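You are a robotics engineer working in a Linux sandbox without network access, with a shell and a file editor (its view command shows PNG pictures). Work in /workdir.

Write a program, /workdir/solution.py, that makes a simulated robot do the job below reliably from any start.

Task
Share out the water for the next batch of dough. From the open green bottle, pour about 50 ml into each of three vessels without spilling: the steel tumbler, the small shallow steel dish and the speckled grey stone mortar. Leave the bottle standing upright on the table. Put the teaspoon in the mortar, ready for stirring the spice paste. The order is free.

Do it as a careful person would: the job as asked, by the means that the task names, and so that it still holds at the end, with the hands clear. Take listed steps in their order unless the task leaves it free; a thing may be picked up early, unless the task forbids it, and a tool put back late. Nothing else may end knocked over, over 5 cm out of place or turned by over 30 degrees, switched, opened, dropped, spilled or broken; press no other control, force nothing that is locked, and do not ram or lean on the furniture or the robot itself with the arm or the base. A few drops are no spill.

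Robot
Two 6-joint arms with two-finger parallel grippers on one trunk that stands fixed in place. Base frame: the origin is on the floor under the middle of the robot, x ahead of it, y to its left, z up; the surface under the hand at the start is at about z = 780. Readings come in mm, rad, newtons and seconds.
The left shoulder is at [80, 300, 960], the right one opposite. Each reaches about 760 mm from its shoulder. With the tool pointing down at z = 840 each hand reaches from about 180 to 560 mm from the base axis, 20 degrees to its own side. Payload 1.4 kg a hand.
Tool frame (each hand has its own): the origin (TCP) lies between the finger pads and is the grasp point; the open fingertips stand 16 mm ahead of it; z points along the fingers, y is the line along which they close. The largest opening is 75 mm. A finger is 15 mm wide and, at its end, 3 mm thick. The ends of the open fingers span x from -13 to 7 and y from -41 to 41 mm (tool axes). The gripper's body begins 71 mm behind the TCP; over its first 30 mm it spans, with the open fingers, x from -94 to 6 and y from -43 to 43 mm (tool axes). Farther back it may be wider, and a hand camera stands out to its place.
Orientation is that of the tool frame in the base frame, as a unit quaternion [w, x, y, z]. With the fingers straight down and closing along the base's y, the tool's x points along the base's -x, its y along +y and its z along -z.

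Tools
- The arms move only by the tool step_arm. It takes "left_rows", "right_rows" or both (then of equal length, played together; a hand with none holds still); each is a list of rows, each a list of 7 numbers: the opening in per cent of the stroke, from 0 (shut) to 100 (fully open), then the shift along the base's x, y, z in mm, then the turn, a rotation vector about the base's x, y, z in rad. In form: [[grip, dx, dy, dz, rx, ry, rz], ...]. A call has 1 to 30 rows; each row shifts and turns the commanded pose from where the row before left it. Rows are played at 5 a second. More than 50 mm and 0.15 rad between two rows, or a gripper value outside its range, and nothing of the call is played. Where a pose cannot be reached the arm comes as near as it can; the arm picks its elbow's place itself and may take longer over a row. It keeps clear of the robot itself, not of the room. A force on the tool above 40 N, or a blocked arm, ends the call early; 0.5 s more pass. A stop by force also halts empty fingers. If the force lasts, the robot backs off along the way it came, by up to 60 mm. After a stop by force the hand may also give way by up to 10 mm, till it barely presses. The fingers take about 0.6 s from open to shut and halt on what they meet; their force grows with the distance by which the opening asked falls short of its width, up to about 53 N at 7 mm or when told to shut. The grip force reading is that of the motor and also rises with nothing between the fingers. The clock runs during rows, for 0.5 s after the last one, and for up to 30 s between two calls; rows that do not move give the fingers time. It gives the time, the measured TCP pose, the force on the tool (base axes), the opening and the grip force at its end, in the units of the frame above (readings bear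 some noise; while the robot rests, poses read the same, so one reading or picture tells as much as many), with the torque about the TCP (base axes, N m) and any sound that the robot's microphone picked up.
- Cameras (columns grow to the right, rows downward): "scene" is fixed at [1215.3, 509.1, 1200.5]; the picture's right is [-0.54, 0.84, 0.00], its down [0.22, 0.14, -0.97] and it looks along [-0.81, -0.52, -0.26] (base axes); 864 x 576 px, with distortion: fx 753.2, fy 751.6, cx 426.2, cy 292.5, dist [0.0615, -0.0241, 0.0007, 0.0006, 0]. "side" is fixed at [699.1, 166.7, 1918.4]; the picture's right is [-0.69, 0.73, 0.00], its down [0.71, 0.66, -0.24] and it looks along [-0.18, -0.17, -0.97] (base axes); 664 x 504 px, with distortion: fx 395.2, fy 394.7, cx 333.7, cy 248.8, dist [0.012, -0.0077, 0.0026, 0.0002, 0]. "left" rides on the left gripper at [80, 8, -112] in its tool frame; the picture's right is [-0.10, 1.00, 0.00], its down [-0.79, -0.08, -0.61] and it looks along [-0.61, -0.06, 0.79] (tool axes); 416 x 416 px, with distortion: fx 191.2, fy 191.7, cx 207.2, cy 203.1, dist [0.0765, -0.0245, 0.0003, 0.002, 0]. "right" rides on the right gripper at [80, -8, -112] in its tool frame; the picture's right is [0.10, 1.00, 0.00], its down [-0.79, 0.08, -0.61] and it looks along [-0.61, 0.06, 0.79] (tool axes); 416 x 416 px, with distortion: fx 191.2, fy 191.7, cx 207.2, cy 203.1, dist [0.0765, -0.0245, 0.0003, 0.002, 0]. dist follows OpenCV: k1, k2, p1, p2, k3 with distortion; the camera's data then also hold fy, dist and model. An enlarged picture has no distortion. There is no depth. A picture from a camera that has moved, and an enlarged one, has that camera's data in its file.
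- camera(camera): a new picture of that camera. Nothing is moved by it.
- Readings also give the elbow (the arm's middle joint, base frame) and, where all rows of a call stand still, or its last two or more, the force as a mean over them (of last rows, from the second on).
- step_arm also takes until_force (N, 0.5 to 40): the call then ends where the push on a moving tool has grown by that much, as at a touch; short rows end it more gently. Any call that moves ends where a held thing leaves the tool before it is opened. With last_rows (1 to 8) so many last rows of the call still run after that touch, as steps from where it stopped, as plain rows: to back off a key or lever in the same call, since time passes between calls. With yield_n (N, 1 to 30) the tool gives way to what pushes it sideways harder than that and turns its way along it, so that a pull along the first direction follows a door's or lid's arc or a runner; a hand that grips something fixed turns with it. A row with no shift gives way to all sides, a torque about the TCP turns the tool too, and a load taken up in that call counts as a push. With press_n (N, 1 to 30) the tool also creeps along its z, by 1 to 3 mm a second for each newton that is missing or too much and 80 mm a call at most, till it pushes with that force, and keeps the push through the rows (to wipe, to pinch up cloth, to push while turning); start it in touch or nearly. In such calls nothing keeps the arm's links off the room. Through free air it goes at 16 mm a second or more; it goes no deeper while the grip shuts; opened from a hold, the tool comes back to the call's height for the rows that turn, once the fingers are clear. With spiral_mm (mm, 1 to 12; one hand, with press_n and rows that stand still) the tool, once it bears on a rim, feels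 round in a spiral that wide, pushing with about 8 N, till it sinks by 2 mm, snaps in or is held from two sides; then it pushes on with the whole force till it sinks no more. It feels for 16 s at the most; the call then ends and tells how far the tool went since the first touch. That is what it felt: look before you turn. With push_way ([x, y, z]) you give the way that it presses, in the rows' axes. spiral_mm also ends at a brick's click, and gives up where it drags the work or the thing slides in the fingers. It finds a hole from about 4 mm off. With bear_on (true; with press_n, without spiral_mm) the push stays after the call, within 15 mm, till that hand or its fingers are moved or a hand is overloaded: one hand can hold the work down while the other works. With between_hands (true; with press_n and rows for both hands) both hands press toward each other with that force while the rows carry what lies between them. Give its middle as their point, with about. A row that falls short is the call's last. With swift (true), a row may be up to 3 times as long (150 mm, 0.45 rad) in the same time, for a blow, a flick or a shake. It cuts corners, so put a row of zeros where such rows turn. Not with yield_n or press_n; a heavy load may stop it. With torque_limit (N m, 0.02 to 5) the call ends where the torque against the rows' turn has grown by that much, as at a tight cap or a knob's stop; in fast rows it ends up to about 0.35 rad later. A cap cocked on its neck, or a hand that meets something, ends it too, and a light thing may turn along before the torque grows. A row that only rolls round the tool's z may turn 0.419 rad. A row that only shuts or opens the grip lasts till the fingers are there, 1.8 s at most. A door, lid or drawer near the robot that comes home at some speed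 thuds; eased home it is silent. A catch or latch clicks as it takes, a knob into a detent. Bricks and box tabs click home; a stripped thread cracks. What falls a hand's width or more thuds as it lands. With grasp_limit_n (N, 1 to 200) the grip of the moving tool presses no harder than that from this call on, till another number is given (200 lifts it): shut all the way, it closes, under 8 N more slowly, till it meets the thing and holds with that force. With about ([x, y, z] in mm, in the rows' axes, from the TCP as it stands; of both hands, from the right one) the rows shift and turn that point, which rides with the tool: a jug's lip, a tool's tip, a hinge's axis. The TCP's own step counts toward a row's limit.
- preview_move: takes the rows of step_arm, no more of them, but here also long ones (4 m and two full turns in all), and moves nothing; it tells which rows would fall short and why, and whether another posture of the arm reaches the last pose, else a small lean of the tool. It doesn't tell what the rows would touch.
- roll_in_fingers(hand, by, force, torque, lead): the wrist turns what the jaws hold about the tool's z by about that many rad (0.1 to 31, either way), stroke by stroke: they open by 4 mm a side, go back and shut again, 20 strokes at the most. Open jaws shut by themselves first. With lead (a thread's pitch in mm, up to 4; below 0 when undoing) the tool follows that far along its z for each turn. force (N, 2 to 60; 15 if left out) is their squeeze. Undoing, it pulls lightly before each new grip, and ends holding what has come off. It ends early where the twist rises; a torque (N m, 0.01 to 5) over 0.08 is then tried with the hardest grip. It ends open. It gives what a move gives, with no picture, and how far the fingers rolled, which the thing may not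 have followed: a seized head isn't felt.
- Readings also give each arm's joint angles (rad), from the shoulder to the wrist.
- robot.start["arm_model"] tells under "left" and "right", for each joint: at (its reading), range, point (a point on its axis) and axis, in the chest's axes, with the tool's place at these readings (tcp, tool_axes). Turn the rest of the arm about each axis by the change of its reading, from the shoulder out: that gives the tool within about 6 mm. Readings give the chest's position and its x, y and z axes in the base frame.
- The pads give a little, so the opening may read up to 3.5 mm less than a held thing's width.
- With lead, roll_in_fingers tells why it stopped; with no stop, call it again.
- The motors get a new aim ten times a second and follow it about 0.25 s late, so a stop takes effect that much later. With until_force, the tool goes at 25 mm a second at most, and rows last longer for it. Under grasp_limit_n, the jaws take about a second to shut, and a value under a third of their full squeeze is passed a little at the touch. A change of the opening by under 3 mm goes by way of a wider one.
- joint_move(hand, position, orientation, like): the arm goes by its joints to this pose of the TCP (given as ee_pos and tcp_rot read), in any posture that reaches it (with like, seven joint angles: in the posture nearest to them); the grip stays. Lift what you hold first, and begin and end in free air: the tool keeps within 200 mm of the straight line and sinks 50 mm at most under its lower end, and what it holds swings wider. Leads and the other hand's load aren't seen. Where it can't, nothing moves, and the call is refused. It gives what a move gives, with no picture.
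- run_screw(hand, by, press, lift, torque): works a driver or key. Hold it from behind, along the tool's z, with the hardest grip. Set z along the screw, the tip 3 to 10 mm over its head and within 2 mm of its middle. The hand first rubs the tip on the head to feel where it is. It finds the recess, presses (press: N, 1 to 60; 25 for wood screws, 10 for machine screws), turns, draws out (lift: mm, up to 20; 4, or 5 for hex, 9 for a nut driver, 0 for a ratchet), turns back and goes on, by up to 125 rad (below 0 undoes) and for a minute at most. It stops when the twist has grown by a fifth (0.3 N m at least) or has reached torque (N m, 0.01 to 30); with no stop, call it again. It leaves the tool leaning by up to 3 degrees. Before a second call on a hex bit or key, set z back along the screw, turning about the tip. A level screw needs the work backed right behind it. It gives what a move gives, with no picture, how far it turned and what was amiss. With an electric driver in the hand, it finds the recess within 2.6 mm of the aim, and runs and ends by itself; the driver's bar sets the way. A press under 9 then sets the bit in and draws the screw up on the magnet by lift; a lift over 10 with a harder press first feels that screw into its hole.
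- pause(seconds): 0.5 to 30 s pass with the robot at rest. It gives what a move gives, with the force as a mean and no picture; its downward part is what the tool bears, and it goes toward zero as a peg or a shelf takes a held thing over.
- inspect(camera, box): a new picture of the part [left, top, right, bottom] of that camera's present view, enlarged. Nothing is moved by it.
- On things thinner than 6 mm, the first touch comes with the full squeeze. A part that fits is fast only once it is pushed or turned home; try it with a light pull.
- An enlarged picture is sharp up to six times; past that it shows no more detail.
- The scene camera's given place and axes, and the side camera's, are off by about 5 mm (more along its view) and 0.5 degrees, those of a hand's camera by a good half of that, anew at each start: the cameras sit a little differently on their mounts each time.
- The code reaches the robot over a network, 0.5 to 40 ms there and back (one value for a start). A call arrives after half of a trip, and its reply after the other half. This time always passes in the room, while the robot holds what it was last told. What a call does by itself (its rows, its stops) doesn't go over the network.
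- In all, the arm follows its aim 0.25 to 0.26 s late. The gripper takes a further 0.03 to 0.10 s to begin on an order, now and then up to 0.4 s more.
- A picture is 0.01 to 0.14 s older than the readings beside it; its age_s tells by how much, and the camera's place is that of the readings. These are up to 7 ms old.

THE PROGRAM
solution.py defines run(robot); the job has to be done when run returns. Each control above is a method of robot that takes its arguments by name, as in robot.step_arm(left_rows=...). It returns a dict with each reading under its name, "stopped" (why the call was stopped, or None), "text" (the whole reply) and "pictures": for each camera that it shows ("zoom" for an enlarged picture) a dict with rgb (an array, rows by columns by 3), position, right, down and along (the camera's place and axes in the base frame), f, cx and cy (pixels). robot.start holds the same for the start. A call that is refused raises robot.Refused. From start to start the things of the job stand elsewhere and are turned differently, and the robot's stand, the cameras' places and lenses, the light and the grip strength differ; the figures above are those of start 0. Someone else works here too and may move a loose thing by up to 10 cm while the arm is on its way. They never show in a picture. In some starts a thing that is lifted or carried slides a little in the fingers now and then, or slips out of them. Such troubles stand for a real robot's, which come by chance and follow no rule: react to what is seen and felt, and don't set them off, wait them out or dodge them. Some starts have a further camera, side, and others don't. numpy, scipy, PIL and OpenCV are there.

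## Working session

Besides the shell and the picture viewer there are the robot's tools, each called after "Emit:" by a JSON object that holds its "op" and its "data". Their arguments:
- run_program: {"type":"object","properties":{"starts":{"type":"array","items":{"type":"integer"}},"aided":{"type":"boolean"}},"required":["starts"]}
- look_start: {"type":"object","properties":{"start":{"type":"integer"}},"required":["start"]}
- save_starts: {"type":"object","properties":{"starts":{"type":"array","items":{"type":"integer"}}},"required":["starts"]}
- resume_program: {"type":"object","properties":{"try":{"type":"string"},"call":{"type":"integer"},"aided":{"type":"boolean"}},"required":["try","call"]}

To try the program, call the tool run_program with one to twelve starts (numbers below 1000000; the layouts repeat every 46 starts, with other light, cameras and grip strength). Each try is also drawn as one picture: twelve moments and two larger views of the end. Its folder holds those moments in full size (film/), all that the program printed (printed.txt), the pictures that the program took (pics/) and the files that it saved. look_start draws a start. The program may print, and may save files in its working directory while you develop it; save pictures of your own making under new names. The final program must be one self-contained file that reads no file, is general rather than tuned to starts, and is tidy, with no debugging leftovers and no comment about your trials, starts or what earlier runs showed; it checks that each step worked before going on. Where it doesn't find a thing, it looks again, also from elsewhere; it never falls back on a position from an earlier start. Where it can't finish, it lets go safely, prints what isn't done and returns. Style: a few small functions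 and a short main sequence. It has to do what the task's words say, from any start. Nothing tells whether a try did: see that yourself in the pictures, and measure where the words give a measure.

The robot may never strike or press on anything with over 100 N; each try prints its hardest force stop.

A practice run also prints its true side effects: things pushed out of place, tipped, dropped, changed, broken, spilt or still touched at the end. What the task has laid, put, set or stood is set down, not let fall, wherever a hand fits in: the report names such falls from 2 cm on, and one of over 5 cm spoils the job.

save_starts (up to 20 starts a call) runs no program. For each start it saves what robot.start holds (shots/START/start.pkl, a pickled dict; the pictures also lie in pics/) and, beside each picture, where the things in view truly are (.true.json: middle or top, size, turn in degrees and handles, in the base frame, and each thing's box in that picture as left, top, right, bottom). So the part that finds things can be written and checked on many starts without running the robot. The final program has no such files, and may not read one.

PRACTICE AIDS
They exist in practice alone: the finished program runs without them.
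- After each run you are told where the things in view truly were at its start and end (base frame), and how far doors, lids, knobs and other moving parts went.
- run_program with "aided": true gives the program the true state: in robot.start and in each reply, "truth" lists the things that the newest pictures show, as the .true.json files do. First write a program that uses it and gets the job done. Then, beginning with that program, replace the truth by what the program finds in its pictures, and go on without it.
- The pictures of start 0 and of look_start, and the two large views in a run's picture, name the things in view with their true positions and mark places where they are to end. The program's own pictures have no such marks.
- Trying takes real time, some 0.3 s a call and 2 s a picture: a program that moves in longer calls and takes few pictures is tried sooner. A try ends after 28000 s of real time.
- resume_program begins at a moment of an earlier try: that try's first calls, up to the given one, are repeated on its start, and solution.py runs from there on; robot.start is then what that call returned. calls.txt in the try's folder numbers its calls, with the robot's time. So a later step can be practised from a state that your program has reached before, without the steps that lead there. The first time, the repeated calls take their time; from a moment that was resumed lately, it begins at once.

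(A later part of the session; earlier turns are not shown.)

```bash
cd /workdir; cat src/a_geom.py src/b_room.py src/c_arm.py
```

```text
"""Pour 50 ml from the green bottle into tumbler, dish and mortar, then put the teaspoon in the mortar.

Lengths are in mm, angles in degrees, volumes in ml. A pose is a 4 x 4 matrix in the base frame; most
functions take whole arrays of poses, so that many candidates are judged at once.
"""
from copy import copy
from functools import partial

import cv2
import numpy as np
from numpy.linalg import inv, norm
from scipy import ndimage
from scipy.spatial import cKDTree
from scipy.spatial.transform import Rotation

TABLE = 780.0
RANDOM = np.random.default_rng(0)


class Trouble(Exception):
    """A step did not work as planned."""


# ---------------------------------------------------------------- geometry

def shift(x=0.0, y=0.0, z=0.0):
    vector = np.stack(np.broadcast_arrays(x, y, z), -1)
    pose = np.tile(np.eye(4), vector.shape[:-1] + (1, 1))
    pose[..., :3, 3] = vector
    return pose


def turn(axis, angle):
    i, j = {"x": (1, 2), "y": (2, 0), "z": (0, 1)}[axis]
    angle = np.radians(angle)
    pose = np.tile(np.eye(4), np.shape(angle) + (1, 1))
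    pose[..., i, i] = pose[..., j, j] = np.cos(angle)
    pose[..., j, i], pose[..., i, j] = np.sin(angle), -np.sin(angle)
    return pose


def nudge(step):
    """The pose made of a shift and a rotation vector."""
    pose = shift(*step[:3])
    pose[:3, :3] = Rotation.from_rotvec(step[3:], degrees=True).as_matrix()
    return pose


def place(pose, points):
    return np.asarray(points, float) @ np.swapaxes(pose[..., :3, :3], -1, -2) + pose[..., None, :3, 3]


def tilt(pose):
    return np.degrees(np.arccos(np.clip(pose[..., 2, 2], -1, 1)))


def bearing(y, x):
    return np.degrees(np.arctan2(y, x))


def unit(vector):
    return vector / np.maximum(norm(vector, axis=-1, keepdims=True), 1e-9)


def blend(corners, along):
    """Points on the broken line through corners (..., count, size); along counts its legs."""
    legs = np.clip(np.subtract.outer(along, np.arange(corners.shape[-2] - 1)), 0, 1)
    return corners[..., :1, :] + legs @ np.diff(corners, axis=-2)


def steps_between(poses):
    """Shifts and rotation vectors (rad) from each pose to the next."""
    turns = Rotation.from_matrix(poses[1:, :3, :3] @ np.swapaxes(poses[:-1, :3, :3], 1, 2))
    return np.hstack([np.diff(poses[:, :3, 3], axis=0), turns.as_rotvec()])


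def step_sizes(steps):
    return np.maximum(norm(steps[:, :3], axis=1), 300 * norm(steps[:, 3:], axis=1))


def combinations(*axes):
    return [grid.ravel() for grid in np.meshgrid(*axes, indexing="ij")]


# ---------------------------------------------------------------- the robot's build

UPPER_ARM, FOREARM, WRIST, TOOL = 264.0, 252.3, 74.0, shift(44.1, 0, 166.4)
CHEST = shift(60, 0, 960)
JOINT_RANGE = np.array([[-110, 110], [-65, 118], [8, 161], [-74, 101.7], [-88, 88], [-118, 118]])
ARM_BALLS = {0: [(0, 0, 190, 50), (0, 0, 264, 52)],
             1: [(0, 0, z, 44) for z in (60, 125, 190, 250)],
             2: [(0, 0, 35, 45), (0, 0, 74, 45), (-66, 0, 72, 42)]}
HAND_BALLS = [(-44, 0, -140, 38), (-44, 0, -100, 36), (88, 0, -122, 19), (45, 0, -122, 12)] + [
    (x, y, -64, 24) for x in (-18, -72) for y in (-20, 20)]
FINGER_BALLS = np.array([(-12, 16, -48, 22), (-50, 10, -46, 18), (-83, 8, -48, 14), (-16, 6, -14, 19), (-1, 2, 7, 9)])


def link_poses(seat, joints):
    """Poses of upper arm, forearm, wrist and tool for an arm that sits at this pose."""
    swing, shoulder, elbow, pitch, yaw, roll = np.moveaxis(joints, -1, 0)
    upper = seat @ turn("z", swing) @ shift(20) @ turn("y", shoulder)
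    fore = upper @ shift(z=UPPER_ARM) @ turn("y", elbow)
    wrist = fore @ shift(z=FOREARM) @ turn("y", pitch)
    return upper, fore, wrist, wrist @ shift(z=WRIST) @ turn("x", yaw) @ turn("z", roll) @ TOOL


def solve_joints(seat, tool):
    """Inverse kinematics; a pose out of reach gives a negative elbow angle."""
    hand = inv(seat) @ tool @ inv(TOOL)
    swing = bearing(hand[..., 1, 3], hand[..., 0, 3])
    hand = turn("z", -swing) @ hand
    pitch = (bearing(hand[..., 0, 2], hand[..., 2, 2]) + 60) % 360 - 60
    out = hand[..., 0, 3] - 20 - WRIST * np.sin(np.radians(pitch))
    up = hand[..., 2, 3] - WRIST * np.cos(np.radians(pitch))
    cosine = (out ** 2 + up ** 2 - UPPER_ARM ** 2 - FOREARM ** 2) / (2 * UPPER_ARM * FOREARM)
    elbow = np.arccos(np.clip(cosine, -1, 1)) - np.maximum(cosine - 1, 0)
    shoulder = bearing(out, up) - bearing(FOREARM * np.sin(elbow), UPPER_ARM + FOREARM * np.cos(elbow))
    yaw = -np.degrees(np.arcsin(np.clip(hand[..., 1, 2], -1, 1)))
    elbow = np.degrees(elbow)
    return np.stack([swing, shoulder, elbow, pitch - shoulder - elbow, yaw, bearing(hand[..., 1, 0], hand[..., 1, 1])], -1)


def joint_margin(joints):
    return np.minimum(joints - JOINT_RANGE[:, 0], JOINT_RANGE[:, 1] - joints).min(-1)


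def place_balls(pose, balls):
    balls = np.array(balls, float).reshape(-1, 4)
    centres = place(pose, balls[:, :3])
    return np.concatenate([centres, np.broadcast_to(balls[:, 3:], centres.shape[:-1] + (1,))], -1)


class Errors:
    """How far the robot's own figures are off, six numbers to a part, as learnt from the pictures so far.
    spread is a root of their covariance; it never shrinks to nothing, since they change with the posture."""

    DOUBTS = {"chest": (10, 6, 2, 0.3, 0.7, 0.2), "scene": (4, 4, 6, 0.4, 0.4, 0.4)}
    for side in ("left", "right"):
        DOUBTS.update({side + " seat": (1, 1, 1, 0.1, 0.1, 0.1), side + " joints": (0.2, 0.3, 0.3, 2.5, 2, 2),
                       side + " camera": (1.2, 1.2, 1.2, 0.3, 0.3, 0.3)})

    def __init__(self):
        self.spread = np.diag(np.ravel(list(self.DOUBTS.values())))
        self.values = np.zeros(len(self.spread))

    def __getitem__(self, part):
        return self.values.reshape(-1, 6)[list(self.DOUBTS).index(part)]

    def narrow(self, share):
        drift = [np.multiply(doubt, 0.1 if "joints" in part else 0.03) for part, doubt in self.DOUBTS.items()]
        self.spread = np.linalg.cholesky(self.spread @ share @ self.spread.T + np.diag(np.ravel(drift) ** 2))

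# ---------------------------------------------------------------- free space

CELL = 4.0
GRID_X, GRID_Y = np.meshgrid(np.arange(-200, 1000, CELL), np.arange(-800, 800, CELL), indexing="ij")
ROOMY = 40.0


def cell_of(x, y):
    return (np.clip(np.rint((x - GRID_X[0, 0]) / CELL), 0, GRID_X.shape[0] - 1).astype(int),
            np.clip(np.rint((y - GRID_Y[0, 0]) / CELL), 0, GRID_X.shape[1] - 1).astype(int))


def block(footprint, top):
    """An obstacle: the distance from its footprint on the grid, and the height of its top."""
    return ndimage.distance_transform_edt(~footprint) * CELL if footprint.any() else GRID_X * 0 + 1e3, top


def disc(x, y, radius):
    return np.hypot(GRID_X - x, GRID_Y - y) <= radius


def fixed_blocks():
    return {"table": block(GRID_X > -1e3, TABLE),
            "trunk": block((np.abs(GRID_X - 60) < 122) & (np.abs(GRID_Y) < 425), 852),
            "pole": block(disc(-25, 0, 34), 2000),
            "shoulders": block(disc(70, 300, 50) | disc(70, -300, 50), 1000)}


def clearance(blocks, balls):
    """The least gap between each set of balls and the obstacles."""
    cell = cell_of(balls[..., 0], balls[..., 1])
    gaps = [np.hypot(distance[cell], np.maximum(balls[..., 2] - top, 0)) for distance, top in blocks.values()]
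    return (np.min(gaps, 0) - balls[..., 3]).min(-1)


def gap_between(balls, others):
    others = others.reshape(-1, 4)
    distance, nearest = cKDTree(others[:, :3]).query(balls[..., :3])
    return (distance - others[nearest, 3] - balls[..., 3]).min(-1)


def without(blocks, *names):
    return {name: value for name, value in blocks.items() if name not in names}


# ---------------------------------------------------------------- moving an arm

BOTTLE_BALLS = [(0, 0, z, 38) for z in range(28, 200, 33)] + [(0, 0, 214, 28), (0, 0, 244, 19)]
SPOON_BALLS = [(5, 0, 7, 20), (-40, 0, 7, 12), (-75, 0, 5, 8), (-110, 0, 3, 8)]
SAG = np.array([2, 3, 3, 6, 4, 4])


def camera_pose(picture):
    pose = np.eye(4)
    pose[:3] = np.transpose([picture[key] for key in ("right", "down", "along", "position")])
    return pose


class Arm:
    """One arm. Joint angles are as the motors read them, poses as they truly are; bias makes up for the sag of
    the soft joints. bottle and spoon are the poses of these in the tool frame while they are held, and span is the
    opening at which the fingers took the bottle."""

    def __init__(self, robot, name, errors):
        self.robot, self.name, self.errors, self.side = robot, name, errors, 1 if name == "left" else -1
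        self.reading, self.grip, self.bottle, self.spoon, self.span, self.other = robot.start, 100, None, None, 0, None
        self.drawn_seat, self.bias = CHEST @ shift(y=300 * self.side), np.zeros(6)
        self.command = self.goal = self.joints
        self.mount = inv(self.tool) @ camera_pose(robot.start["pictures"][name])

    @property
    def joints(self):
        w, x, y, z = self.reading[self.name + "_tcp_rot"]
        pose = shift(*self.reading[self.name + "_ee_pos"])
        pose[:3, :3] = Rotation.from_quat([x, y, z, w]).as_matrix()
        return solve_joints(self.drawn_seat, pose)

    @property
    def seat(self):
        return CHEST @ nudge(self.errors["chest"]) @ shift(y=300 * self.side) @ nudge(self.errors[self.name + " seat"])

    @property
    def tool(self):
        return self.tools(self.joints)

    @property
    def opening(self):
        return self.reading[self.name + "_opening"]

    @property
    def push(self):
        return self.reading[self.name + "_force"][2]

    @property
    def loaded(self):
        return self.bottle is not None or self.spoon is not None

    @property
    def slipped(self):
        return self.bottle is not None and self.opening < self.span - 8

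    def links(self, joints):
        return link_poses(self.seat, joints + self.errors[self.name + " joints"])

    def tools(self, joints):
        return self.links(joints)[3]

    def camera(self, joints):
        return self.tools(joints) @ self.mount @ nudge(self.errors[self.name + " camera"])

    def joints_for(self, tools):
        return solve_joints(self.seat, tools) - self.errors[self.name + " joints"]

    def mirrored(self, joints):
        """The joint position that matches one given for the right arm."""
        return np.array(joints, float) * [-self.side, 1, 1, 1, -self.side, -self.side]

    def balls(self, joints, load=(), opening=75.0):
        """Balls (x, y, z, radius) that cover the arm, its hand and a load given in the tool frame."""
        links, finger = self.links(joints), FINGER_BALLS + [0, opening / 2, 0, 0]
        parts = [place_balls(links[k], balls) for k, balls in ARM_BALLS.items()]
        return np.concatenate(parts + [place_balls(links[3], [*HAND_BALLS, *finger, *finger * [1, -1, 1, 1], *load])], -2)

    def loaded_balls(self, joints):
        return self.balls(joints, [ball for pose, balls in ((self.bottle, BOTTLE_BALLS), (self.spoon, SPOON_BALLS))
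                                   if pose is not None for ball in place_balls(pose, balls)])

    def ease(self, tools, blocks, load=(), opening=75.0):
        """How freely each path of tool poses (..., steps, 4, 4) can be followed: its least clearance,
        with a degree of room in the joints counted as 3 mm."""
        joints = self.joints_for(tools)
        result = np.minimum(3 * joint_margin(joints).min(-1), ROOMY)
        reached = result > 0
        if reached.any():
            gaps = clearance(blocks, self.balls(joints[reached], load, opening)).min(-1)
            result[reached] = np.minimum(result[reached], gaps)
        return result

    def note(self, reply):
        """Take in a reply. A stop resets the commands of both arms to where these are."""
        self.reading = self.other.reading = reply
        if reply["stopped"]:
            for arm in (self, self.other):
                arm.command = arm.goal = arm.joints
            raise Trouble(f"the {self.name} arm was stopped ({reply['stopped']})")
        if self.slipped:
            raise Trouble("the bottle has slipped")

    def play(self, steps, **options):
        rows = [[self.grip, *step] for step in np.asarray(steps, float).tolist()]
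        self.note(self.robot.step_arm(**{self.name + "_rows": rows}, **options))

    def restate(self, command):
        """Give a nearby command outright; an arm that sags under a load does not show which one a stop has left."""
        pose = link_poses(self.drawn_seat, np.clip(command, *JOINT_RANGE.T))[3]
        reply = self.robot.joint_move(hand=self.name, position=pose[:3, 3].tolist(), like=self.reading[self.name + "_joint angles"],
                                      orientation=np.roll(Rotation.from_matrix(pose[:3, :3]).as_quat(), 1).tolist())
        self.command, self.goal = np.clip(command, *JOINT_RANGE.T), command - self.bias
        self.note(reply)

    def wait(self, seconds):
        self.reading = self.other.reading = self.robot.pause(seconds=seconds)

    def jaws(self, grip, **options):
        self.grip = grip
        self.play(np.zeros((3, 6)), **options)

    def follow(self, path, speed=150):
        """Go through joint positions at an even speed (mm a second). An arm that sags under the bottle may be taken
        for blocked in free air, so it then goes on, a few times at most."""
        def steps_along(commands):
            return steps_between(link_poses(self.drawn_seat, commands)[3])

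        corners = np.vstack([self.command, np.clip(path + self.bias, *JOINT_RANGE.T)])
        along = np.linspace(0, len(path), 300)
        way = np.cumsum([0, *step_sizes(steps_along(blend(corners, along))) + 1e-6])
        ahead, stalls = blend(corners, np.interp(np.linspace(0, way[-1], int(5 * way[-1] / speed) + 2), way, along)), 0
        while len(ahead) > 1:
            part = ahead[:31]
            self.command, self.goal = part[-1], part[-1] - self.bias
            try:
                self.play(steps_along(part))
                ahead = ahead[30:]
            except Trouble as trouble:
                stalls += 1
                if self.bottle is None or "blocked" not in str(trouble) or stalls > 3:
                    raise
                ahead = ahead[1 + norm(part[1:] - self.joints - self.bias, axis=1).argmin():]
                self.restate(ahead[0])
        self.goal = path[-1]

    def move(self, *tools, speed=150):
        """Take the tool along straight lines through the given poses."""
        poses = np.array([self.tools(self.goal), *tools])
        parts = np.linspace(0, 1, 7)[1:]
        path = [shift(*start[:3, 3]) @ nudge(part * np.r_[step[:3], np.degrees(step[3:])]) @ shift(*-start[:3, 3]) @ start
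                for start, step in zip(poses, steps_between(poses)) for part in parts]
        self.follow(self.joints_for(np.array(path)), speed)

    def settle(self, within=4.0):
        """Correct the bias till the readings agree with the goal."""
        for _ in range(4):
            if step_sizes(steps_between(np.array([self.tool, self.tools(self.goal)])))[0] < within:
                return
            self.bias = np.clip(self.bias + 0.8 * (self.goal - self.joints), -SAG, SAG)
            self.follow(self.goal[None], 80)

    def relax(self):
        """Stay in place and stop bearing or pressing."""
        self.bias = np.zeros(6)
        self.follow(self.joints[None], 60)

    def room(self, joints, blocks, others):
        balls = self.loaded_balls(joints)
        room = np.minimum(clearance(blocks, balls), gap_between(balls, others))
        if self.bottle is not None:
            room = np.minimum(room, 4 * (84 - tilt(self.tools(joints) @ self.bottle)))
        return room

    def travel(self, goal, blocks, others, risk):
        """Go to a joint position by a short way that keeps off the obstacles and spills nothing. risk tells how
        much worse it is to carry something at some points than at others."""
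        best = blend(np.array([self.goal, goal]), np.linspace(0, 1, 4))
        for spread in (0, 30, 30, 15, 8):
            ways = np.tile(best, (150 if spread else 1, 1, 1))
            ways[1:, 1:3] += spread * RANDOM.normal(size=(len(ways) - 1, 2, 6)) * RANDOM.random((len(ways) - 1, 1, 1))
            ways[1:, 1:3] = np.clip(ways[1:, 1:3], JOINT_RANGE[:, 0] + 3, JOINT_RANGE[:, 1] - 3)
            paths = blend(ways, np.linspace(0, 3, 40))
            rooms = self.room(paths, blocks, others)
            strides = norm(np.diff(paths, axis=1) * [2, 2, 1.5, 1, 1, 0.7], axis=-1)
            tolls = 1 + (np.maximum(55 - rooms, 0) / 10) ** 2 + self.loaded * risk(self.tools(paths)[..., :3, 3])
            index = (strides * tolls[:, 1:]).sum(-1).argmin()
            best, room = ways[index], rooms[index]
            if room.min() > 50 and not self.loaded:
                break
        if room.min() < min(15, room[0], max(room[-1], 0)) - 5:
            raise Trouble(f"no free way for the {self.name} arm")
        self.follow(best[1:], 195 if self.bottle is None else 160)
```

```bash
cd /workdir; cat src/d_see.py
```

```text
# ---------------------------------------------------------------- pictures and outlines

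RING = np.array([(np.cos(angle), np.sin(angle), 0) for angle in np.arange(8) * np.pi / 4])


def ramp(value, zero, one):
    return np.clip((value - zero) / (one - zero), 0, 1)


def blur(image, sigma):
    return cv2.GaussianBlur(image, (0, 0), sigma)


def sample(image, pixels):
    flat = np.clip(pixels, -9, 9999).astype(np.float32).reshape(-1, pixels.shape[-2], 2)
    return cv2.remap(image, flat, None, cv2.INTER_LINEAR).reshape(pixels.shape[:-1] + image.shape[2:])


def colours(rgb):
    """Brightness, redness and yellowness, on a log scale so that shadows change the first alone."""
    red, green, blue = np.moveaxis(np.log(blur(rgb.astype(np.float32), 0.6) + 6), -1, 0)
    return green, red - green, green - blue


def cloth_tint(rgb):
    light, red, yellow = colours(rgb)
    cloth = (yellow > 0.28) & (np.abs(red - 0.03) < 0.24) & (light > 4.7)
    return (float(np.median(red[cloth])), float(np.median(yellow[cloth]))) if cloth.sum() > 500 else (0.06, 0.6)


class View:
    """A picture with its camera and with maps of its edges and of the stuff that it shows.
    pixel is the size of the finest detail that counts; anchor gives the camera's pose by the errors as they are
    known; arm is the arm that carries the camera, if any."""

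    def __init__(self, picture, tint, pixel, anchor, arm):
        self.pose, self.anchor, self.arm, self.pixel = anchor(), anchor, arm, pixel
        self.f, self.centre = picture["f"], np.array([picture["cx"], picture["cy"]])
        self.doubt = (1, 1, 1, 0.25, 0.25, 0.25) if arm else (0.5, 0.5, 0.5, 0.03, 0.03, 0.03)
        light, red, yellow = colours(picture["rgb"])
        red, yellow = red - tint[0], yellow - tint[1]
        mixed = picture["rgb"].astype(np.float32) @ np.float32([[0, 2.5, 0], [1, -2.5, 1.5], [0, 0, -1.5]])
        self.image = blur(mixed, 0.6) / (blur(mixed[..., :1], 5 * pixel)[..., None] + 15)
        grain = ndimage.median_filter(np.abs(light - blur(light, 2 * pixel)), 7)
        self.stuff = {"cloth": ramp(yellow, -0.45, -0.25) * ramp(np.abs(red - 0.02), 0.16, 0.08) * ramp(light, 3.9, 4.2),
                      "green": ramp(red, -0.05, -0.16) * ramp(yellow, -0.45, -0.28),
                      "steel": ramp(yellow, -0.22, -0.4),
                      "stone": ramp(yellow, 0, -0.25) * ramp(grain, 0.015, 0.05)}
        down, right = np.gradient(blur(self.image, 0.7 * pixel) * pixel, axis=(0, 1))
        tensor = np.dstack([(right ** 2 - down ** 2).sum(-1), (2 * right * down).sum(-1)])
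        self.edges = blur(tensor / ((right ** 2 + down ** 2).sum(-1, keepdims=True) + 0.04 ** 2), 0.6 * pixel)
        self.clear = np.ones_like(light)
        if arm:
            self.clear[max(0, int(self.centre[1] + 0.27 * self.f)):] = 0

    def hide(self, balls):
        """Leave out what these balls cover."""
        depths = place(inv(self.pose), balls[:, :3])[:, 2]
        for pixel, radius, depth in zip(self.project(balls[:, :3]), balls[:, 3], depths):
            if depth > radius + 20:
                cv2.circle(self.clear, np.rint(pixel).astype(int).tolist(), int(radius * self.f / depth), 0, -1)

    def project(self, points):
        local = place(inv(self.pose), points)
        return self.centre + self.f * local[..., :2] / np.maximum(local[..., 2:], 1.0)

    def edge_across(self, pixels, directions):
        """1 where a clear edge runs across the direction, -1 where it runs along it."""
        (x, y), (straight, diagonal) = np.moveaxis(unit(directions), -1, 0), np.moveaxis(sample(self.edges, pixels), -1, 0)
        return straight * (x * x - y * y) + diagonal * 2 * x * y


def find_mount(views, mount):
    """Where a hand's camera truly sits, from the outline of the open fingers in its pictures."""
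    finger = np.array([(6, 49, -22), (6, 45.4, -12), (6, 41, 12), (6, 39, 15), (-2, 37.5, 13), (-10, 37.5, 4.5), (-20, 37.5, -14)])
    outline = blend(finger, np.arange(0, 6, 0.2)) * np.array([[[1, 1, 1]], [[1, -1, 1]]])
    for step in (1.6, 0.4):
        mounts = shift(*combinations(*[step * np.arange(-5, 6)] * 3)) @ mount
        local = place(inv(mounts)[:, None], outline)
        rays = local[..., :2] / local[..., 2:]
        along = np.gradient(rays, axis=-2)
        mount = mounts[sum(view.edge_across(view.centre + view.f * rays, along) for view in views).sum((1, 2)).argmin()]
    return mount


class Thing:
    """Something that is known by its outline and by the stuff that fills it."""

    pose, anchor = None, None

    def picture_of(self, view, poses, points, normals):
        """Pixels of outline points, and their outward normals in the picture in pixels to the mm."""
        local = inv(view.pose) @ poses
        seen = place(local, points)
        scale = view.f / np.maximum(seen[..., 2:], 1.0)
        return view.centre + scale * seen[..., :2], unit(normals @ np.swapaxes(local[..., :2, :3], -1, -2)) * scale

    def likeness(self, view, poses):
        """How well a picture bears out the thing at each pose: near 1 for a full, clear match."""
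        _, pixels, normals, shown = self.outline(view, poses)
        weight = shown * sample(view.clear, pixels)
        sharp = (weight * view.edge_across(pixels, normals)).sum(-1)
        sharp /= np.maximum(weight.sum(-1), np.maximum(0.7 * shown.sum(-1), 0.45 * shown.shape[-1]))
        deep, inside, beside, outside = (sample(view.stuff[self.stuff], pixels + out * normals)
                                         for out in (-self.filled[:, None], -self.filled[:, None] / 2, 2, 6))
        weight = weight * (self.filled > 0)
        contrast = (weight * ((deep + inside) / 2 - 0.35 * (beside + outside))).sum(-1) / np.maximum(weight.sum(-1), 8)
        return np.maximum(sharp, 0) * np.clip(0.3 + contrast, 0, 1) + 0.1 * contrast

    def edge_offsets(self, view, pixels, normals, reach):
        """How far out from each outline point (mm) the picture's edge lies, and how distinct it is."""
        steps = np.linspace(-reach, reach, 25)
        line = pixels[:, None] + steps[:, None] * normals[:, None]
        across, wide = unit(normals)[:, None] * 0.7 * view.pixel, 3 * normals[:, None]
        change = norm(sample(view.image, line + across) - sample(view.image, line - across), axis=-1)
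        contrast = sample(view.stuff[self.stuff], line - wide) - sample(view.stuff[self.stuff], line + wide)
        score = change * (0.4 + np.maximum(contrast, 0)) * np.exp(-0.7 * (steps / reach) ** 2) * sample(view.clear, line + wide)
        return steps[score.argmax(1)], ramp(score.max(1), 0.01, 0.08)


class Vessel(Thing):
    """A round thing with a profile of (height, radius). Steel shows its whole rim, and is grey inside that alone."""

    yaws, doubt = np.zeros(1), (60, 60, 0, 0, 0, 0)

    def __init__(self, stuff, profile):
        heights, radii = np.transpose(profile).astype(float)
        self.stuff, self.height, self.radius = stuff, heights[-1], radii.max()
        side = np.arange(heights[0] + 5, self.height - 2, 9.0)
        foot, rim = (np.arange(0, 2 * np.pi, 9 / radius) for radius in radii[[0, -1]])
        part = np.repeat([0, 1, 2, 3], [len(side), len(side), len(foot), len(rim)])
        self.flank, self.foot, self.bright = np.choose(part, [1, -1, 0, 0]), part == 2, (part == 3) & (stuff == "steel")
        self.filled = 13.0 * (self.bright | (stuff != "steel"))
        self.z = np.r_[side, side, foot * 0 + heights[0], rim * 0 + self.height]
        self.angle, self.r = np.r_[side * 0, side * 0, foot, rim], np.interp(self.z, heights, radii)
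        low, high = np.maximum(self.z - 3, heights[0]), np.minimum(self.z + 3, self.height)
        self.slope = (np.interp(high, heights, radii) - np.interp(low, heights, radii)) / (high - low)
        top = np.array([0, 0, self.height])
        self.core = top * np.linspace(0.1, 0.9, 8)[:, None] if stuff == "green" else top + 0.6 * self.radius * RING

    def outline(self, view, poses):
        """Points of the outline in the thing's frame, their pixels and normals, and which of them show."""
        eye = (inv(poses) @ view.pose)[..., None, :3, 3]
        graze = (self.r - self.slope * (self.z - eye[..., 2])) / np.maximum(np.hypot(eye[..., 0], eye[..., 1]), 1)
        offset = self.angle + self.flank * np.arccos(np.clip(graze, -1, 1))
        angle = np.arctan2(eye[..., 1], eye[..., 0]) + offset
        cos, sin, side = np.cos(angle), np.sin(angle), self.flank != 0
        points = np.stack([self.r * cos, self.r * sin, self.z + 0 * cos], -1)
        along = np.stack([np.where(side, self.slope * cos, -sin), np.where(side, self.slope * sin, cos), side + 0 * cos], -1)
        normals = np.cross(along, points - eye)
        middle = np.where(self.bright, self.height, self.height / 2)[:, None] * [0, 0, 1]
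        normals *= np.sign((normals * (points - middle)).sum(-1, keepdims=True))
        crease = (np.cos(offset) > graze) != (self.foot == (eye[..., 2] < self.z))
        return (points, *self.picture_of(view, poses, points, normals), np.where(side, np.abs(graze) < 0.97, crease | self.bright))

    def block(self):
        return block(disc(*self.pose[:2, 3], self.radius), TABLE + self.height)


class Spoon(Thing):
    """The teaspoon; its origin is under the middle of its bowl, and x runs from the handle to the tip."""

    stuff, height, radius, core = "steel", 14.0, 23.0, 7 * RING + [0, 0, 9]
    yaws, doubt = np.arange(0, 360, 6), (60, 60, 0, 0, 0, 20)

    def __init__(self):
        angle = np.radians(np.linspace(-150, 150, 15))
        bowl = np.c_[23 * np.cos(angle), 14.3 * np.sin(angle), 9 + 0 * angle]
        x = np.linspace(-114, -28, 12)
        handle = np.c_[x, np.interp(x, [-114, -100, -50], [4, 4.5, 2.5]), np.interp(x, [-100, -66, -32], [3, 7, 13])]
        rim = np.vstack([handle * [1, -1, 1], bowl, handle[::-1]])
        self.points, self.along = rim, np.gradient(rim, axis=0)
        self.filled = np.clip(np.abs(rim[:, 1]), 2, 9)

    def outline(self, view, poses):
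        sight = self.points - (inv(poses) @ view.pose)[..., None, :3, 3]
        pixels, normals = self.picture_of(view, poses, self.points, np.cross(sight, self.along))
        return self.points, pixels, normals, np.ones(pixels.shape[:-1], bool)

    def likeness(self, view, poses):
        _, pixels, normals, _ = self.outline(view, poses)
        on_cloth = sample(view.stuff["cloth"] * view.clear + 1 - view.clear, pixels + 9 * normals).mean(-1)
        return super().likeness(view, poses) * ramp(on_cloth, 0.4, 0.8)

    def trace(self, view, poses, up_to=np.inf):
        """How much of the outline, from the handle's end up to some x, shows as a lone edge against any background."""
        _, pixels, normals, _ = self.outline(view, poses)
        lone = view.edge_across(pixels, normals) - np.maximum(view.edge_across(pixels + 8 * normals, normals), 0)
        return (sample(view.clear, pixels) * lone)[..., self.points[:, 0] < up_to].mean(-1)

    def block(self):
        return block(np.any([disc(*point[:2], 12) for point in place(self.pose, np.linspace([12, 0, 0], [-108, 0, 0], 12))], 0), TABLE + 14)


def make_things():
    return {"bottle": Vessel("green", [(2, 33.3), (10, 35.8), (43, 35.7), (73, 35), (103, 34.3), (133, 35), (173, 36),
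                                       (193, 34), (203, 31), (213, 27), (223, 21.6), (233, 16.3), (236, 15.9), (253.5, 15.9)]),
            "tumbler": Vessel("steel", [(1, 27.6), (85, 33), (94, 35.3)]),
            "dish": Vessel("steel", [(1, 40), (24, 47.5), (30, 50.3)]),
            "mortar": Vessel("stone", [(2, 43.5), (10, 42.5), (25, 51.5), (40, 60), (55, 63.2), (87.5, 65)]),
            "spoon": Spoon()}


def twist(before, after):
    """The small motion between two poses, as a shift of the base origin and a rotation vector."""
    change = after @ inv(before)
    return np.r_[change[:3, 3], Rotation.from_matrix(change[:3, :3]).as_rotvec()]


def adjust(errors, sightings, learn=True, reach=4.5):
    """Fit the poses of things and cameras, and to learn also the robot's errors, to the edges in the pictures.
    sightings holds (view, thing, the thing's rough pose as that view shows it). A body with an anchor hangs on it."""
    bodies = list({id(body): body for sighting in sightings for body in sighting[:2]}.values())
    known, shared = errors.values, len(errors.values)
    given, count = [body.pose for body in bodies], shared + 6 * len(bodies)
    hung = [inv(body.anchor()) @ body.pose if body.anchor else np.eye(4) for body in bodies]

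    def poses_at(values):
        errors.values = known + learn * errors.spread @ values[:shared]
        return [(body.anchor() if body.anchor else pose) @ nudge(own * body.doubt) @ local
                for body, pose, local, own in zip(bodies, given, hung, values[shared:].reshape(-1, 6))]

    levers = [[100 * twist(*pair) for pair in zip(given, poses_at(step))] for step in np.eye(count) / 100]
    levers, values = dict(zip(bodies, np.transpose(levers, (1, 2, 0)))), np.zeros(count)
    for stage, search in enumerate((reach, reach, reach / 2, 2.5)):
        matches = []
        for view, thing, rough in sightings:
            points, pixels, normals, shown = thing.outline(view, thing.pose if stage else rough)
            offsets, distinct = thing.edge_offsets(view, pixels, normals, search)
            matches.append((view, thing, points, pixels + offsets[:, None] * normals, normals, shown * distinct))
        for tolerance in (1.5, 1.5, 1.0) if stage else (30, 10, 4, 2):
            matrix, vector = np.eye(count), -values
            for view, thing, points, targets, normals, weight in matches:
                points = place(thing.pose, points)
                pixels, scale = view.project(points), norm(normals, axis=1) + 1e-9
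                miss = ((targets - pixels) * normals).sum(1) / scale ** 2
                plane = np.c_[normals, -((pixels - view.centre) * normals).sum(1) / view.f] @ view.pose[:3, :3].T / scale[:, None]
                rows = np.c_[plane, np.cross(points, plane)] @ (levers[thing] - levers[view])
                noise = np.hypot(0.8, view.pixel * 0.7 / scale)
                weight = weight / (noise ** 2 + (miss / tolerance) ** 2) / 3
                matrix, vector = matrix + (rows.T * weight) @ rows, vector + (rows.T * weight) @ miss
            values = values + np.linalg.solve(matrix, vector)
            for body, pose in zip(bodies, poses_at(values)):
                body.pose = pose
    if learn:
        errors.narrow(inv(matrix)[:shared, :shared])


def sight_angle(view, points, point):
    eye = view.pose[:3, 3]
    return np.degrees(norm(unit(points - eye) - unit(point - eye), axis=-1))


def candidates(view, thing, spots):
    """The best few poses, on the given spots of the table, for a thing in one picture: (likeness, pose)."""
    inside, outside = (sample(view.stuff[thing.stuff] * view.clear, view.project(spots[:, None] + offsets)).mean(-1)
                       for offsets in (thing.core, thing.core.mean(0) + 1.4 * thing.radius * RING))
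    promise = inside - 0.7 * outside
    count = np.clip(np.count_nonzero(promise > 0.08), 1, max(1200 // len(thing.yaws), 70))
    poses = (shift(*spots[np.argsort(-promise)[:count]].T)[:, None] @ turn("z", thing.yaws)).reshape(-1, 4, 4)
    scores, found = thing.likeness(view, poses), []
    while len(found) < 4 and scores.max() > 0.15:
        x, y, yaw = combinations(range(-6, 7, 2), range(-6, 7, 2), (-4, -2, 0, 2, 4) if thing.doubt[5] else [0])
        near = poses[scores.argmax()] @ shift(x, y) @ turn("z", yaw)
        fine = thing.likeness(view, near)
        found.append((fine.max(), near[fine.argmax()]))
        scores[norm(poses[:, :3, 3] - near[len(near) // 2, :3, 3], axis=1) < 14 * len(found) ** 2] = 0
    return found


def locate(views, thing, spots, slack):
    """Put a thing on the spot that most views agree on, a hand's camera within slack degrees.
    Returns its sightings; thing.votes tells how sure that is."""
    middle, votes, choices = thing.core.mean(0), np.zeros(len(spots)), []
    for view in views:
        found = candidates(view, thing, spots)
        if found:
            misses = np.array([sight_angle(view, spots + middle, pose[:3, 3] + middle) for _, pose in found])
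            support = np.array([[score ** 2] for score, _ in found]) * np.exp(-0.5 * (misses / (slack if view.arm else 1.5)) ** 2)
            votes += support.max(0)
            choices.append((view, found, support))
    best = votes.argmax()
    ranked = sorted(((support[:, best].max(), view, found[support[:, best].argmax()][1]) for view, found, support in choices), key=lambda c: -c[0])
    sightings = [(view, thing, pose) for support, view, pose in ranked if support > 0.06]
    thing.votes = votes[best]
    if sightings:
        thing.pose = sightings[0][2]
    return [sighting for sighting in sightings if sighting[2][:3, 0] @ thing.pose[:3, 0] > 0.9]


def count_on_grid(views, masks, height):
    """For each grid cell, in how many views the point at this height above it falls on the mask."""
    cells = np.dstack([GRID_X, GRID_Y, GRID_X * 0 + TABLE + height])
    return sum(sample(mask, view.project(cells)) > 0.5 for view, mask in zip(views, masks))


def hull_of(pixels, shape):
    return cv2.fillConvexPoly(np.zeros(shape, np.float32), cv2.convexHull(np.clip(pixels, -9999, 9999).astype(np.int32)), 1)


def map_table(views, things):
    """Where on the grid the table is, where its bare cloth was seen, and what else is on it as layers of obstacles.
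    A point is taken if two views show something unknown there and none sees the cloth through it."""
    cloth = [cv2.erode(view.stuff["cloth"] * view.clear, np.ones((3, 3))) for view in views]
    bare = count_on_grid(views, cloth, 0)
    table = hull_of(np.argwhere(ndimage.binary_opening(bare > 1, iterations=5))[:, ::-1], GRID_X.shape) > 0
    inner, unknown = ndimage.binary_erosion(table, iterations=3), []
    for view in views:
        points = np.c_[GRID_X[inner], GRID_Y[inner], np.full(inner.sum(), TABLE)][::7]
        mask = hull_of(view.project(points[place(inv(view.pose), points)[:, 2] > 30]), view.clear.shape)
        for thing in things:
            _, pixels, normals, shown = thing.outline(view, thing.pose)
            mask *= 1 - hull_of((pixels + 6 * normals)[shown], mask.shape)
        unknown.append(mask * view.clear * (1 - view.stuff["cloth"]))
    blocks = {}
    for height, top in zip((8, 26, 44, 62, 80), (22, 40, 58, 76, 105)):
        taken = inner & (count_on_grid(views, cloth, height) == 0) & (count_on_grid(views, unknown, height) > 1)
        blocks[f"clutter up to {top}"] = block(ndimage.binary_opening(taken, iterations=2), TABLE + top)
    return table, table & ndimage.binary_closing(bare > 0, iterations=2), blocks
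```

```bash
cd /workdir; cat src/e_know.py
```

```text
# ---------------------------------------------------------------- what the robot knows of its workplace

PARK = (-35, -25, 75, 70, 0, 0)
LOOKOUTS = np.array([(-10, -25, 68, 97, 0, 0), (15, -40, 82, 96, -10, 0), (50, -23, 69, 96, -5, -108), (-20, -18, 70, 96, 5, -95)])
PATCHES = np.array([(x, y, TABLE) for x in (340, 580) for y in (-350, -120, 120, 350)])
SURE = 0.55


def table_spots(step):
    """Points of the table's plane within the arms' reach."""
    x, y = combinations(np.arange(200, 900, step), np.arange(-640, 641, step))
    return np.c_[x, y, np.full(len(x), TABLE)][np.hypot(x - 60, np.abs(y) - 300) < 830]


def sight_line(eye, target):
    """Balls along each line of sight, ending short of the target."""
    points = blend(np.stack(np.broadcast_arrays(eye, target - 15 * unit(target - eye)), -2), np.linspace(0.1, 1, 16))
    return np.concatenate([points, np.zeros(points.shape[:-1] + (1,))], -1)


def best_slide(grip, score):
    """The pose in the tool frame that scores best, of those that a thing can slide to between the flat pads."""
    best = np.zeros(3)
    for spread in (0.3, 1, 1, 0.5, 0.2, 0.1):
        slides = np.vstack([best, best + spread * RANDOM.normal(size=(250, 3)) * [14, 7, 7]])
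        grips = shift(slides[:, 0], 0, slides[:, 1]) @ turn("y", slides[:, 2]) @ grip
        index = (score(grips) - 0.004 * norm(slides, axis=1)).argmax()
        best = slides[index]
    return grips[index]


class Kitchen:
    def __init__(self, robot):
        pictures = robot.start["pictures"]
        self.robot, self.errors, self.things = robot, Errors(), make_things()
        self.arms = Arm(robot, "right", self.errors), Arm(robot, "left", self.errors)
        self.arms[0].other, self.arms[1].other = self.arms[::-1]
        self.lenses = {name: (picture["f"], np.array([picture["cx"], picture["cy"]]), np.array(picture["rgb"].shape[1::-1]))
                       for name, picture in pictures.items()}
        self.tints = {name: cloth_tint(picture["rgb"]) for name, picture in pictures.items()}
        self.bare, self.open, self.inland = None, None, GRID_X * 0
        self.fixtures = {**fixed_blocks(), "unknown": block(GRID_X > 200, 1040)}
        self.standing, self.done, self.targets, self.leads = set(), set(), {}, {}
        self.water, self.likely_water = None, (140, 270)

    def scene(self):
        return camera_pose(self.robot.start["pictures"]["scene"]) @ nudge(self.errors["scene"])

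    def blocks(self, *leave_out):
        return without({**self.fixtures, **{name: self.things[name].block() for name in self.standing}}, *leave_out)

    def free_spots(self, step, radius, *leave_out):
        """Spots of bare cloth with room for something round, and how much room is to spare."""
        spots, blocks = table_spots(step), {**self.blocks(*leave_out), "table": block(~self.bare, TABLE)}
        spare = clearance(blocks, place_balls(shift(*spots.T), [(0, 0, 0, radius)]))
        usable = (spare > 20) & (np.abs(spots[:, 1]) < 480)
        return spots[usable], spare[usable]

    def risk(self, points):
        """How bad a fall from each point would be: worse from high up, and near or beyond the table's edge."""
        edge = self.inland[cell_of(points[..., 0], points[..., 1])]
        return np.maximum(points[..., 2] - TABLE, 0) / 40 + np.maximum(130 - edge, 0) / 15

    def go(self, arm, joints):
        other = arm.other
        if np.abs(joints - arm.goal).max() > 3:
            arm.travel(joints, self.blocks(), other.loaded_balls(other.joints), self.risk)

    def go_to(self, arm, tool):
        self.go(arm, arm.joints_for(tool))

    def park(self, arm):
        self.go(arm, arm.mirrored(PARK))

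    def go_both(self, arm, joints, other_joints):
        """Move both arms, one after the other, in an order that keeps them apart."""
        other = arm.other
        way, other_way = (each.loaded_balls(np.linspace(each.goal, goal, 9)) for each, goal in ((arm, joints), (other, other_joints)))
        first, last = (min(gap_between(way, other_way[k]).min(), gap_between(other_way, way[-1 - k]).min()) for k in (0, -1))
        if max(first, last) < 15:
            self.park(other)
        elif last > first:
            self.go(other, other_joints)
        self.go(arm, joints)
        self.go(other, other_joints)

    def picture(self, arm, middle=None, radius=None, detail=1.3):
        """A view from an arm's camera or the scene camera: all it sees, or a ball of the room, enlarged.
        The list is empty if the ball is out of sight."""
        name, anchor = (arm.name, partial(arm.camera, arm.joints)) if arm else ("scene", self.scene)
        f, centre, size = self.lenses[name]
        box, depth = [0, 0, *size], 500
        if middle is not None:
            x, y, depth = place(inv(anchor()), [middle])[0]
            depth = max(depth, 60)
            pixel, half = centre + f * np.array([x, y]) / depth, f * radius / depth
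            box = np.r_[np.clip(pixel - half, 0, size), np.clip(pixel + half, 0, size)]
            if (box[2:] - box[:2]).min() < half / 2:
                return []
        picture = self.robot.inspect(camera=name, box=[int(edge) for edge in box])["pictures"]["zoom"]
        view = View(picture, self.tints[name], max(1, detail * picture["f"] / depth) if middle is not None else 1 if arm else 1.3, anchor, arm)
        for each in self.arms:
            if each is not arm or arm.bottle is None:
                view.hide(each.balls(each.joints, opening=each.opening) + [0, 0, 0, 4 * (each is arm)])
        return [view]

    def look_round(self, jitter):
        views = []
        for arm in self.arms:
            if arm.loaded:
                continue
            self.park(arm.other)
            own = []
            for joints in LOOKOUTS + jitter * RANDOM.normal(size=LOOKOUTS.shape) * [2, 0.3, 0, 0, 1, 2]:
                self.go(arm, arm.mirrored(np.clip(joints, JOINT_RANGE[:, 0] + 3, JOINT_RANGE[:, 1] - 3)))
                own += self.picture(arm)
            if self.bare is None:
                arm.mount = find_mount(own, arm.mount)
            views += own
        self.park(self.arms[1])
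        return views + self.picture(None)

    def need(self, *names):
        """Make sure that the places of these things are known."""
        if not self.standing >= set(names) - {"spoon"}:
            self.survey(set(names) - {"spoon"})
        if "spoon" in set(names) - self.standing:
            self.seek_spoon()
        if not self.standing >= set(names):
            raise Trouble("cannot find the " + " and the ".join(set(names) - self.standing))

    def survey(self, needed):
        """Find the vessels, the robot's errors, and whatever else is on the table."""
        vessels = ["tumbler", "dish", "mortar"] + ["bottle"] * all(arm.bottle is None for arm in self.arms)
        views, spots, spread = [], table_spots(6), self.errors.spread
        for jitter in (0, 8, 8):
            views = [view for view in views if view.arm] + self.look_round(jitter)
            for slack in (4, 1.5):
                for view in views:
                    view.pose = view.anchor()
                sightings = {name: locate(views, self.things[name], spots, slack) for name in vessels}
                found = [name for name in vessels if self.things[name].votes > SURE]
                self.errors.spread = spread
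                if found:
                    adjust(self.errors, [sighting for name in found for sighting in sightings[name]])
            self.standing = self.standing & {"spoon"} | set(found)
            if self.standing >= needed:
                break
        table, self.bare, clutter = map_table(views, [self.things[name] for name in self.standing])
        low, _, tall, *_ = (distance == 0 for distance, _ in clutter.values())
        bulky = ndimage.binary_dilation(tall | ndimage.binary_opening(low, iterations=6), iterations=5)
        self.open = ndimage.binary_dilation(table, iterations=3) & ~ndimage.binary_fill_holes(bulky)
        self.inland = block(~table, TABLE)[0] - block(table, TABLE)[0]
        self.fixtures = {**fixed_blocks(), **clutter}

    def look_down(self, point, radius):
        """Views of a patch of the table, with the nearer hand's camera over it."""
        idle, marks = self.arms[int(point[1] < 0)], point + radius * RING
        self.watch(idle, idle.tools(idle.mirrored(PARK))[None], marks, point + [0, 0, 240 + radius])
        return self.pictures([idle.other], marks, 60)

    def seek_spoon(self):
        """Look at one patch of the open cloth after another, and then closely at whatever may be the spoon."""
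        spoon, spots = self.things["spoon"], table_spots(6)
        spots = spots[self.open[cell_of(spots[:, 0], spots[:, 1])]]
        for patch in PATCHES if spoon.pose is None else [spoon.pose[:3, 3], *PATCHES]:
            views = self.look_down(patch, 160)
            if locate(views, spoon, spots, 2):
                views += self.look_down(place(spoon.pose, spoon.points).mean(0), 70)
                sightings = locate(views, spoon, spots, 2)
                if spoon.votes > SURE:
                    adjust(self.errors, sightings)
                    self.standing.add("spoon")
                    self.fixtures = {name: block((distance == 0) & (spoon.block()[0] > 20), top) if "clutter" in name else (distance, top)
                                     for name, (distance, top) in without(self.fixtures, "spoon somewhere").items()}
                    return

    def watch(self, arm, tools, marks, wish, *leave_out):
        """Bring an arm to the first of the tool poses that it is to work through, and the other arm's camera to
        near a wished place, where it is out of the way and sees most of the marks, a little above its own fingers."""
        watcher, work, target = arm.other, arm.joints_for(tools), marks.mean(0)
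        eyes = wish + 200 * RANDOM.normal(size=(5000, 3)) * RANDOM.random((5000, 1))
        x, y, z = (target - eyes).T
        aims = turn("z", bearing(y, x)) @ turn("y", bearing(np.hypot(x, y), z)) @ turn("z", RANDOM.uniform(-180, 180, len(x)))
        joints = watcher.joints_for(shift(*eyes.T) @ aims @ turn("y", 11) @ shift(*-watcher.mount[:3, 3]))
        reached = joint_margin(joints) > 4
        if not reached.any():
            raise Trouble(f"the {watcher.name} camera cannot be aimed")
        eyes, joints, lines = eyes[reached], joints[reached], sight_line(eyes[reached, None], marks)
        room = watcher.room(joints, self.blocks(), arm.loaded_balls(work))
        hidden = np.minimum(clearance(self.blocks("table", *leave_out), lines), gap_between(lines, arm.loaded_balls(work[-3:]))) < 1
        in_view = gap_between(watcher.balls(joints), sight_line(self.scene()[:3, 3], target)) < 50
        cost = norm(eyes - wish, axis=1) + 15 * np.maximum(60 - room, 0) + 600 * hidden.mean(1) + 120 * in_view
        self.go_both(arm, work[0], joints[(cost + 0.3 * np.abs(joints - watcher.goal).sum(1)).argmin()])

    def outlook(self, arm, name):
        """Marks round a vessel's rim and foot, and a place for the other arm's camera while this arm works there."""
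        vessel = self.things[name]
        marks = vessel.radius * np.vstack([RING + [0, 0, vessel.height / vessel.radius], 0.7 * RING[::2]])
        return place(vessel.pose, marks), np.array([470, -arm.side * max(300 - arm.side * vessel.pose[1, 3], 130), 1120])

    def watch_vessel(self, arm, tools, name):
        self.watch(arm, tools, *self.outlook(arm, name), name)

    def blindness(self, arm, name, balls):
        """How much of a vessel these balls hide from the scene camera and the watching one, most if from both."""
        marks, eye = self.outlook(arm, name)
        hidden = (gap_between(sight_line(np.array([self.scene()[:3, 3], eye])[:, None], marks), balls) < 1).mean(1)
        return hidden.mean() + hidden.min()

    def pictures(self, arms, points, margin, detail=1.3):
        """Enlarged views of these points, from the scene camera and from the arms' cameras."""
        middle = (points.min(0) + points.max(0)) / 2
        radius = norm(points - middle, axis=1).max() + margin
        return [view for arm in (None, *arms) for view in self.picture(arm, middle, radius, detail)]

    def find_again(self, name, views):
        """Sightings of a thing near where it last stood; none if the views leave doubt."""
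        thing, spots = self.things[name], table_spots(6)
        before = thing.pose
        close = place(before, np.c_[tuple(combinations(range(-12, 13, 2), range(-12, 13, 2), [0]))])
        sightings = locate(views, thing, np.vstack([close, spots[norm(spots - before[:3, 3], axis=1) < 140]]), 1.5)
        if thing.votes < SURE / 4:
            thing.pose = before
            return []
        return sightings

    def lose(self, name):
        """Give up a thing's place, and keep wide of it till it has been found again."""
        thing = self.things[name]
        self.standing.discard(name)
        self.fixtures[name + " somewhere"] = block(disc(*thing.pose[:2, 3], thing.radius + 100), TABLE + thing.height)
        raise Trouble(f"the {name} is not where it was")

    def examine(self, arm, name):
        """Look at a standing thing with an arm's camera, and bring both into agreement. Returns how far off it stood."""
        thing = self.things[name]
        before = thing.pose
        adjust(self.errors, self.find_again(name, self.pictures([arm], place(before, thing.core), 140)) or self.lose(name))
        return norm((thing.pose - before)[:3, 3])

    def examine_grip(self, arm, vessel=None, learn=False):
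        """Find how the bottle now sits in the fingers, and where a vessel under it stands."""
        def score(grips):
            return sum((1 + 2 * (view.arm is arm)) * bottle.likeness(view, arm.tool @ grips) for view in views)

        bottle = self.things["bottle"]
        points = place(arm.tool @ arm.bottle, bottle.core)
        if vessel:
            points = np.vstack([points, place(self.things[vessel].pose, self.things[vessel].core)])
        views = self.picture(arm) + self.pictures([arm.other], points, 70 if vessel else 90)
        grip = max((best_slide(arm.bottle @ shift(z=-drop), score) for drop in (0, 45, 90)),
                   key=lambda grip: score(grip) - 0.004 * abs((inv(grip) - inv(arm.bottle))[2, 3]))
        held = copy(bottle)
        held.pose, held.anchor, held.doubt = arm.tool @ grip, lambda: arm.tool, (8, 0, 4, 0, 5, 0)
        sightings = [(view, held, held.pose) for view in views if bottle.likeness(view, held.pose) > 0.1]
        if score(grip) < (1 if len(sightings) > 1 else 1.4):
            raise Trouble("the bottle is not to be seen in the hand")
        if vessel:
            sightings += self.find_again(vessel, views[1:]) or self.lose(vessel)
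        adjust(self.errors, sightings, learn)
        arm.bottle = inv(arm.tool) @ held.pose
```

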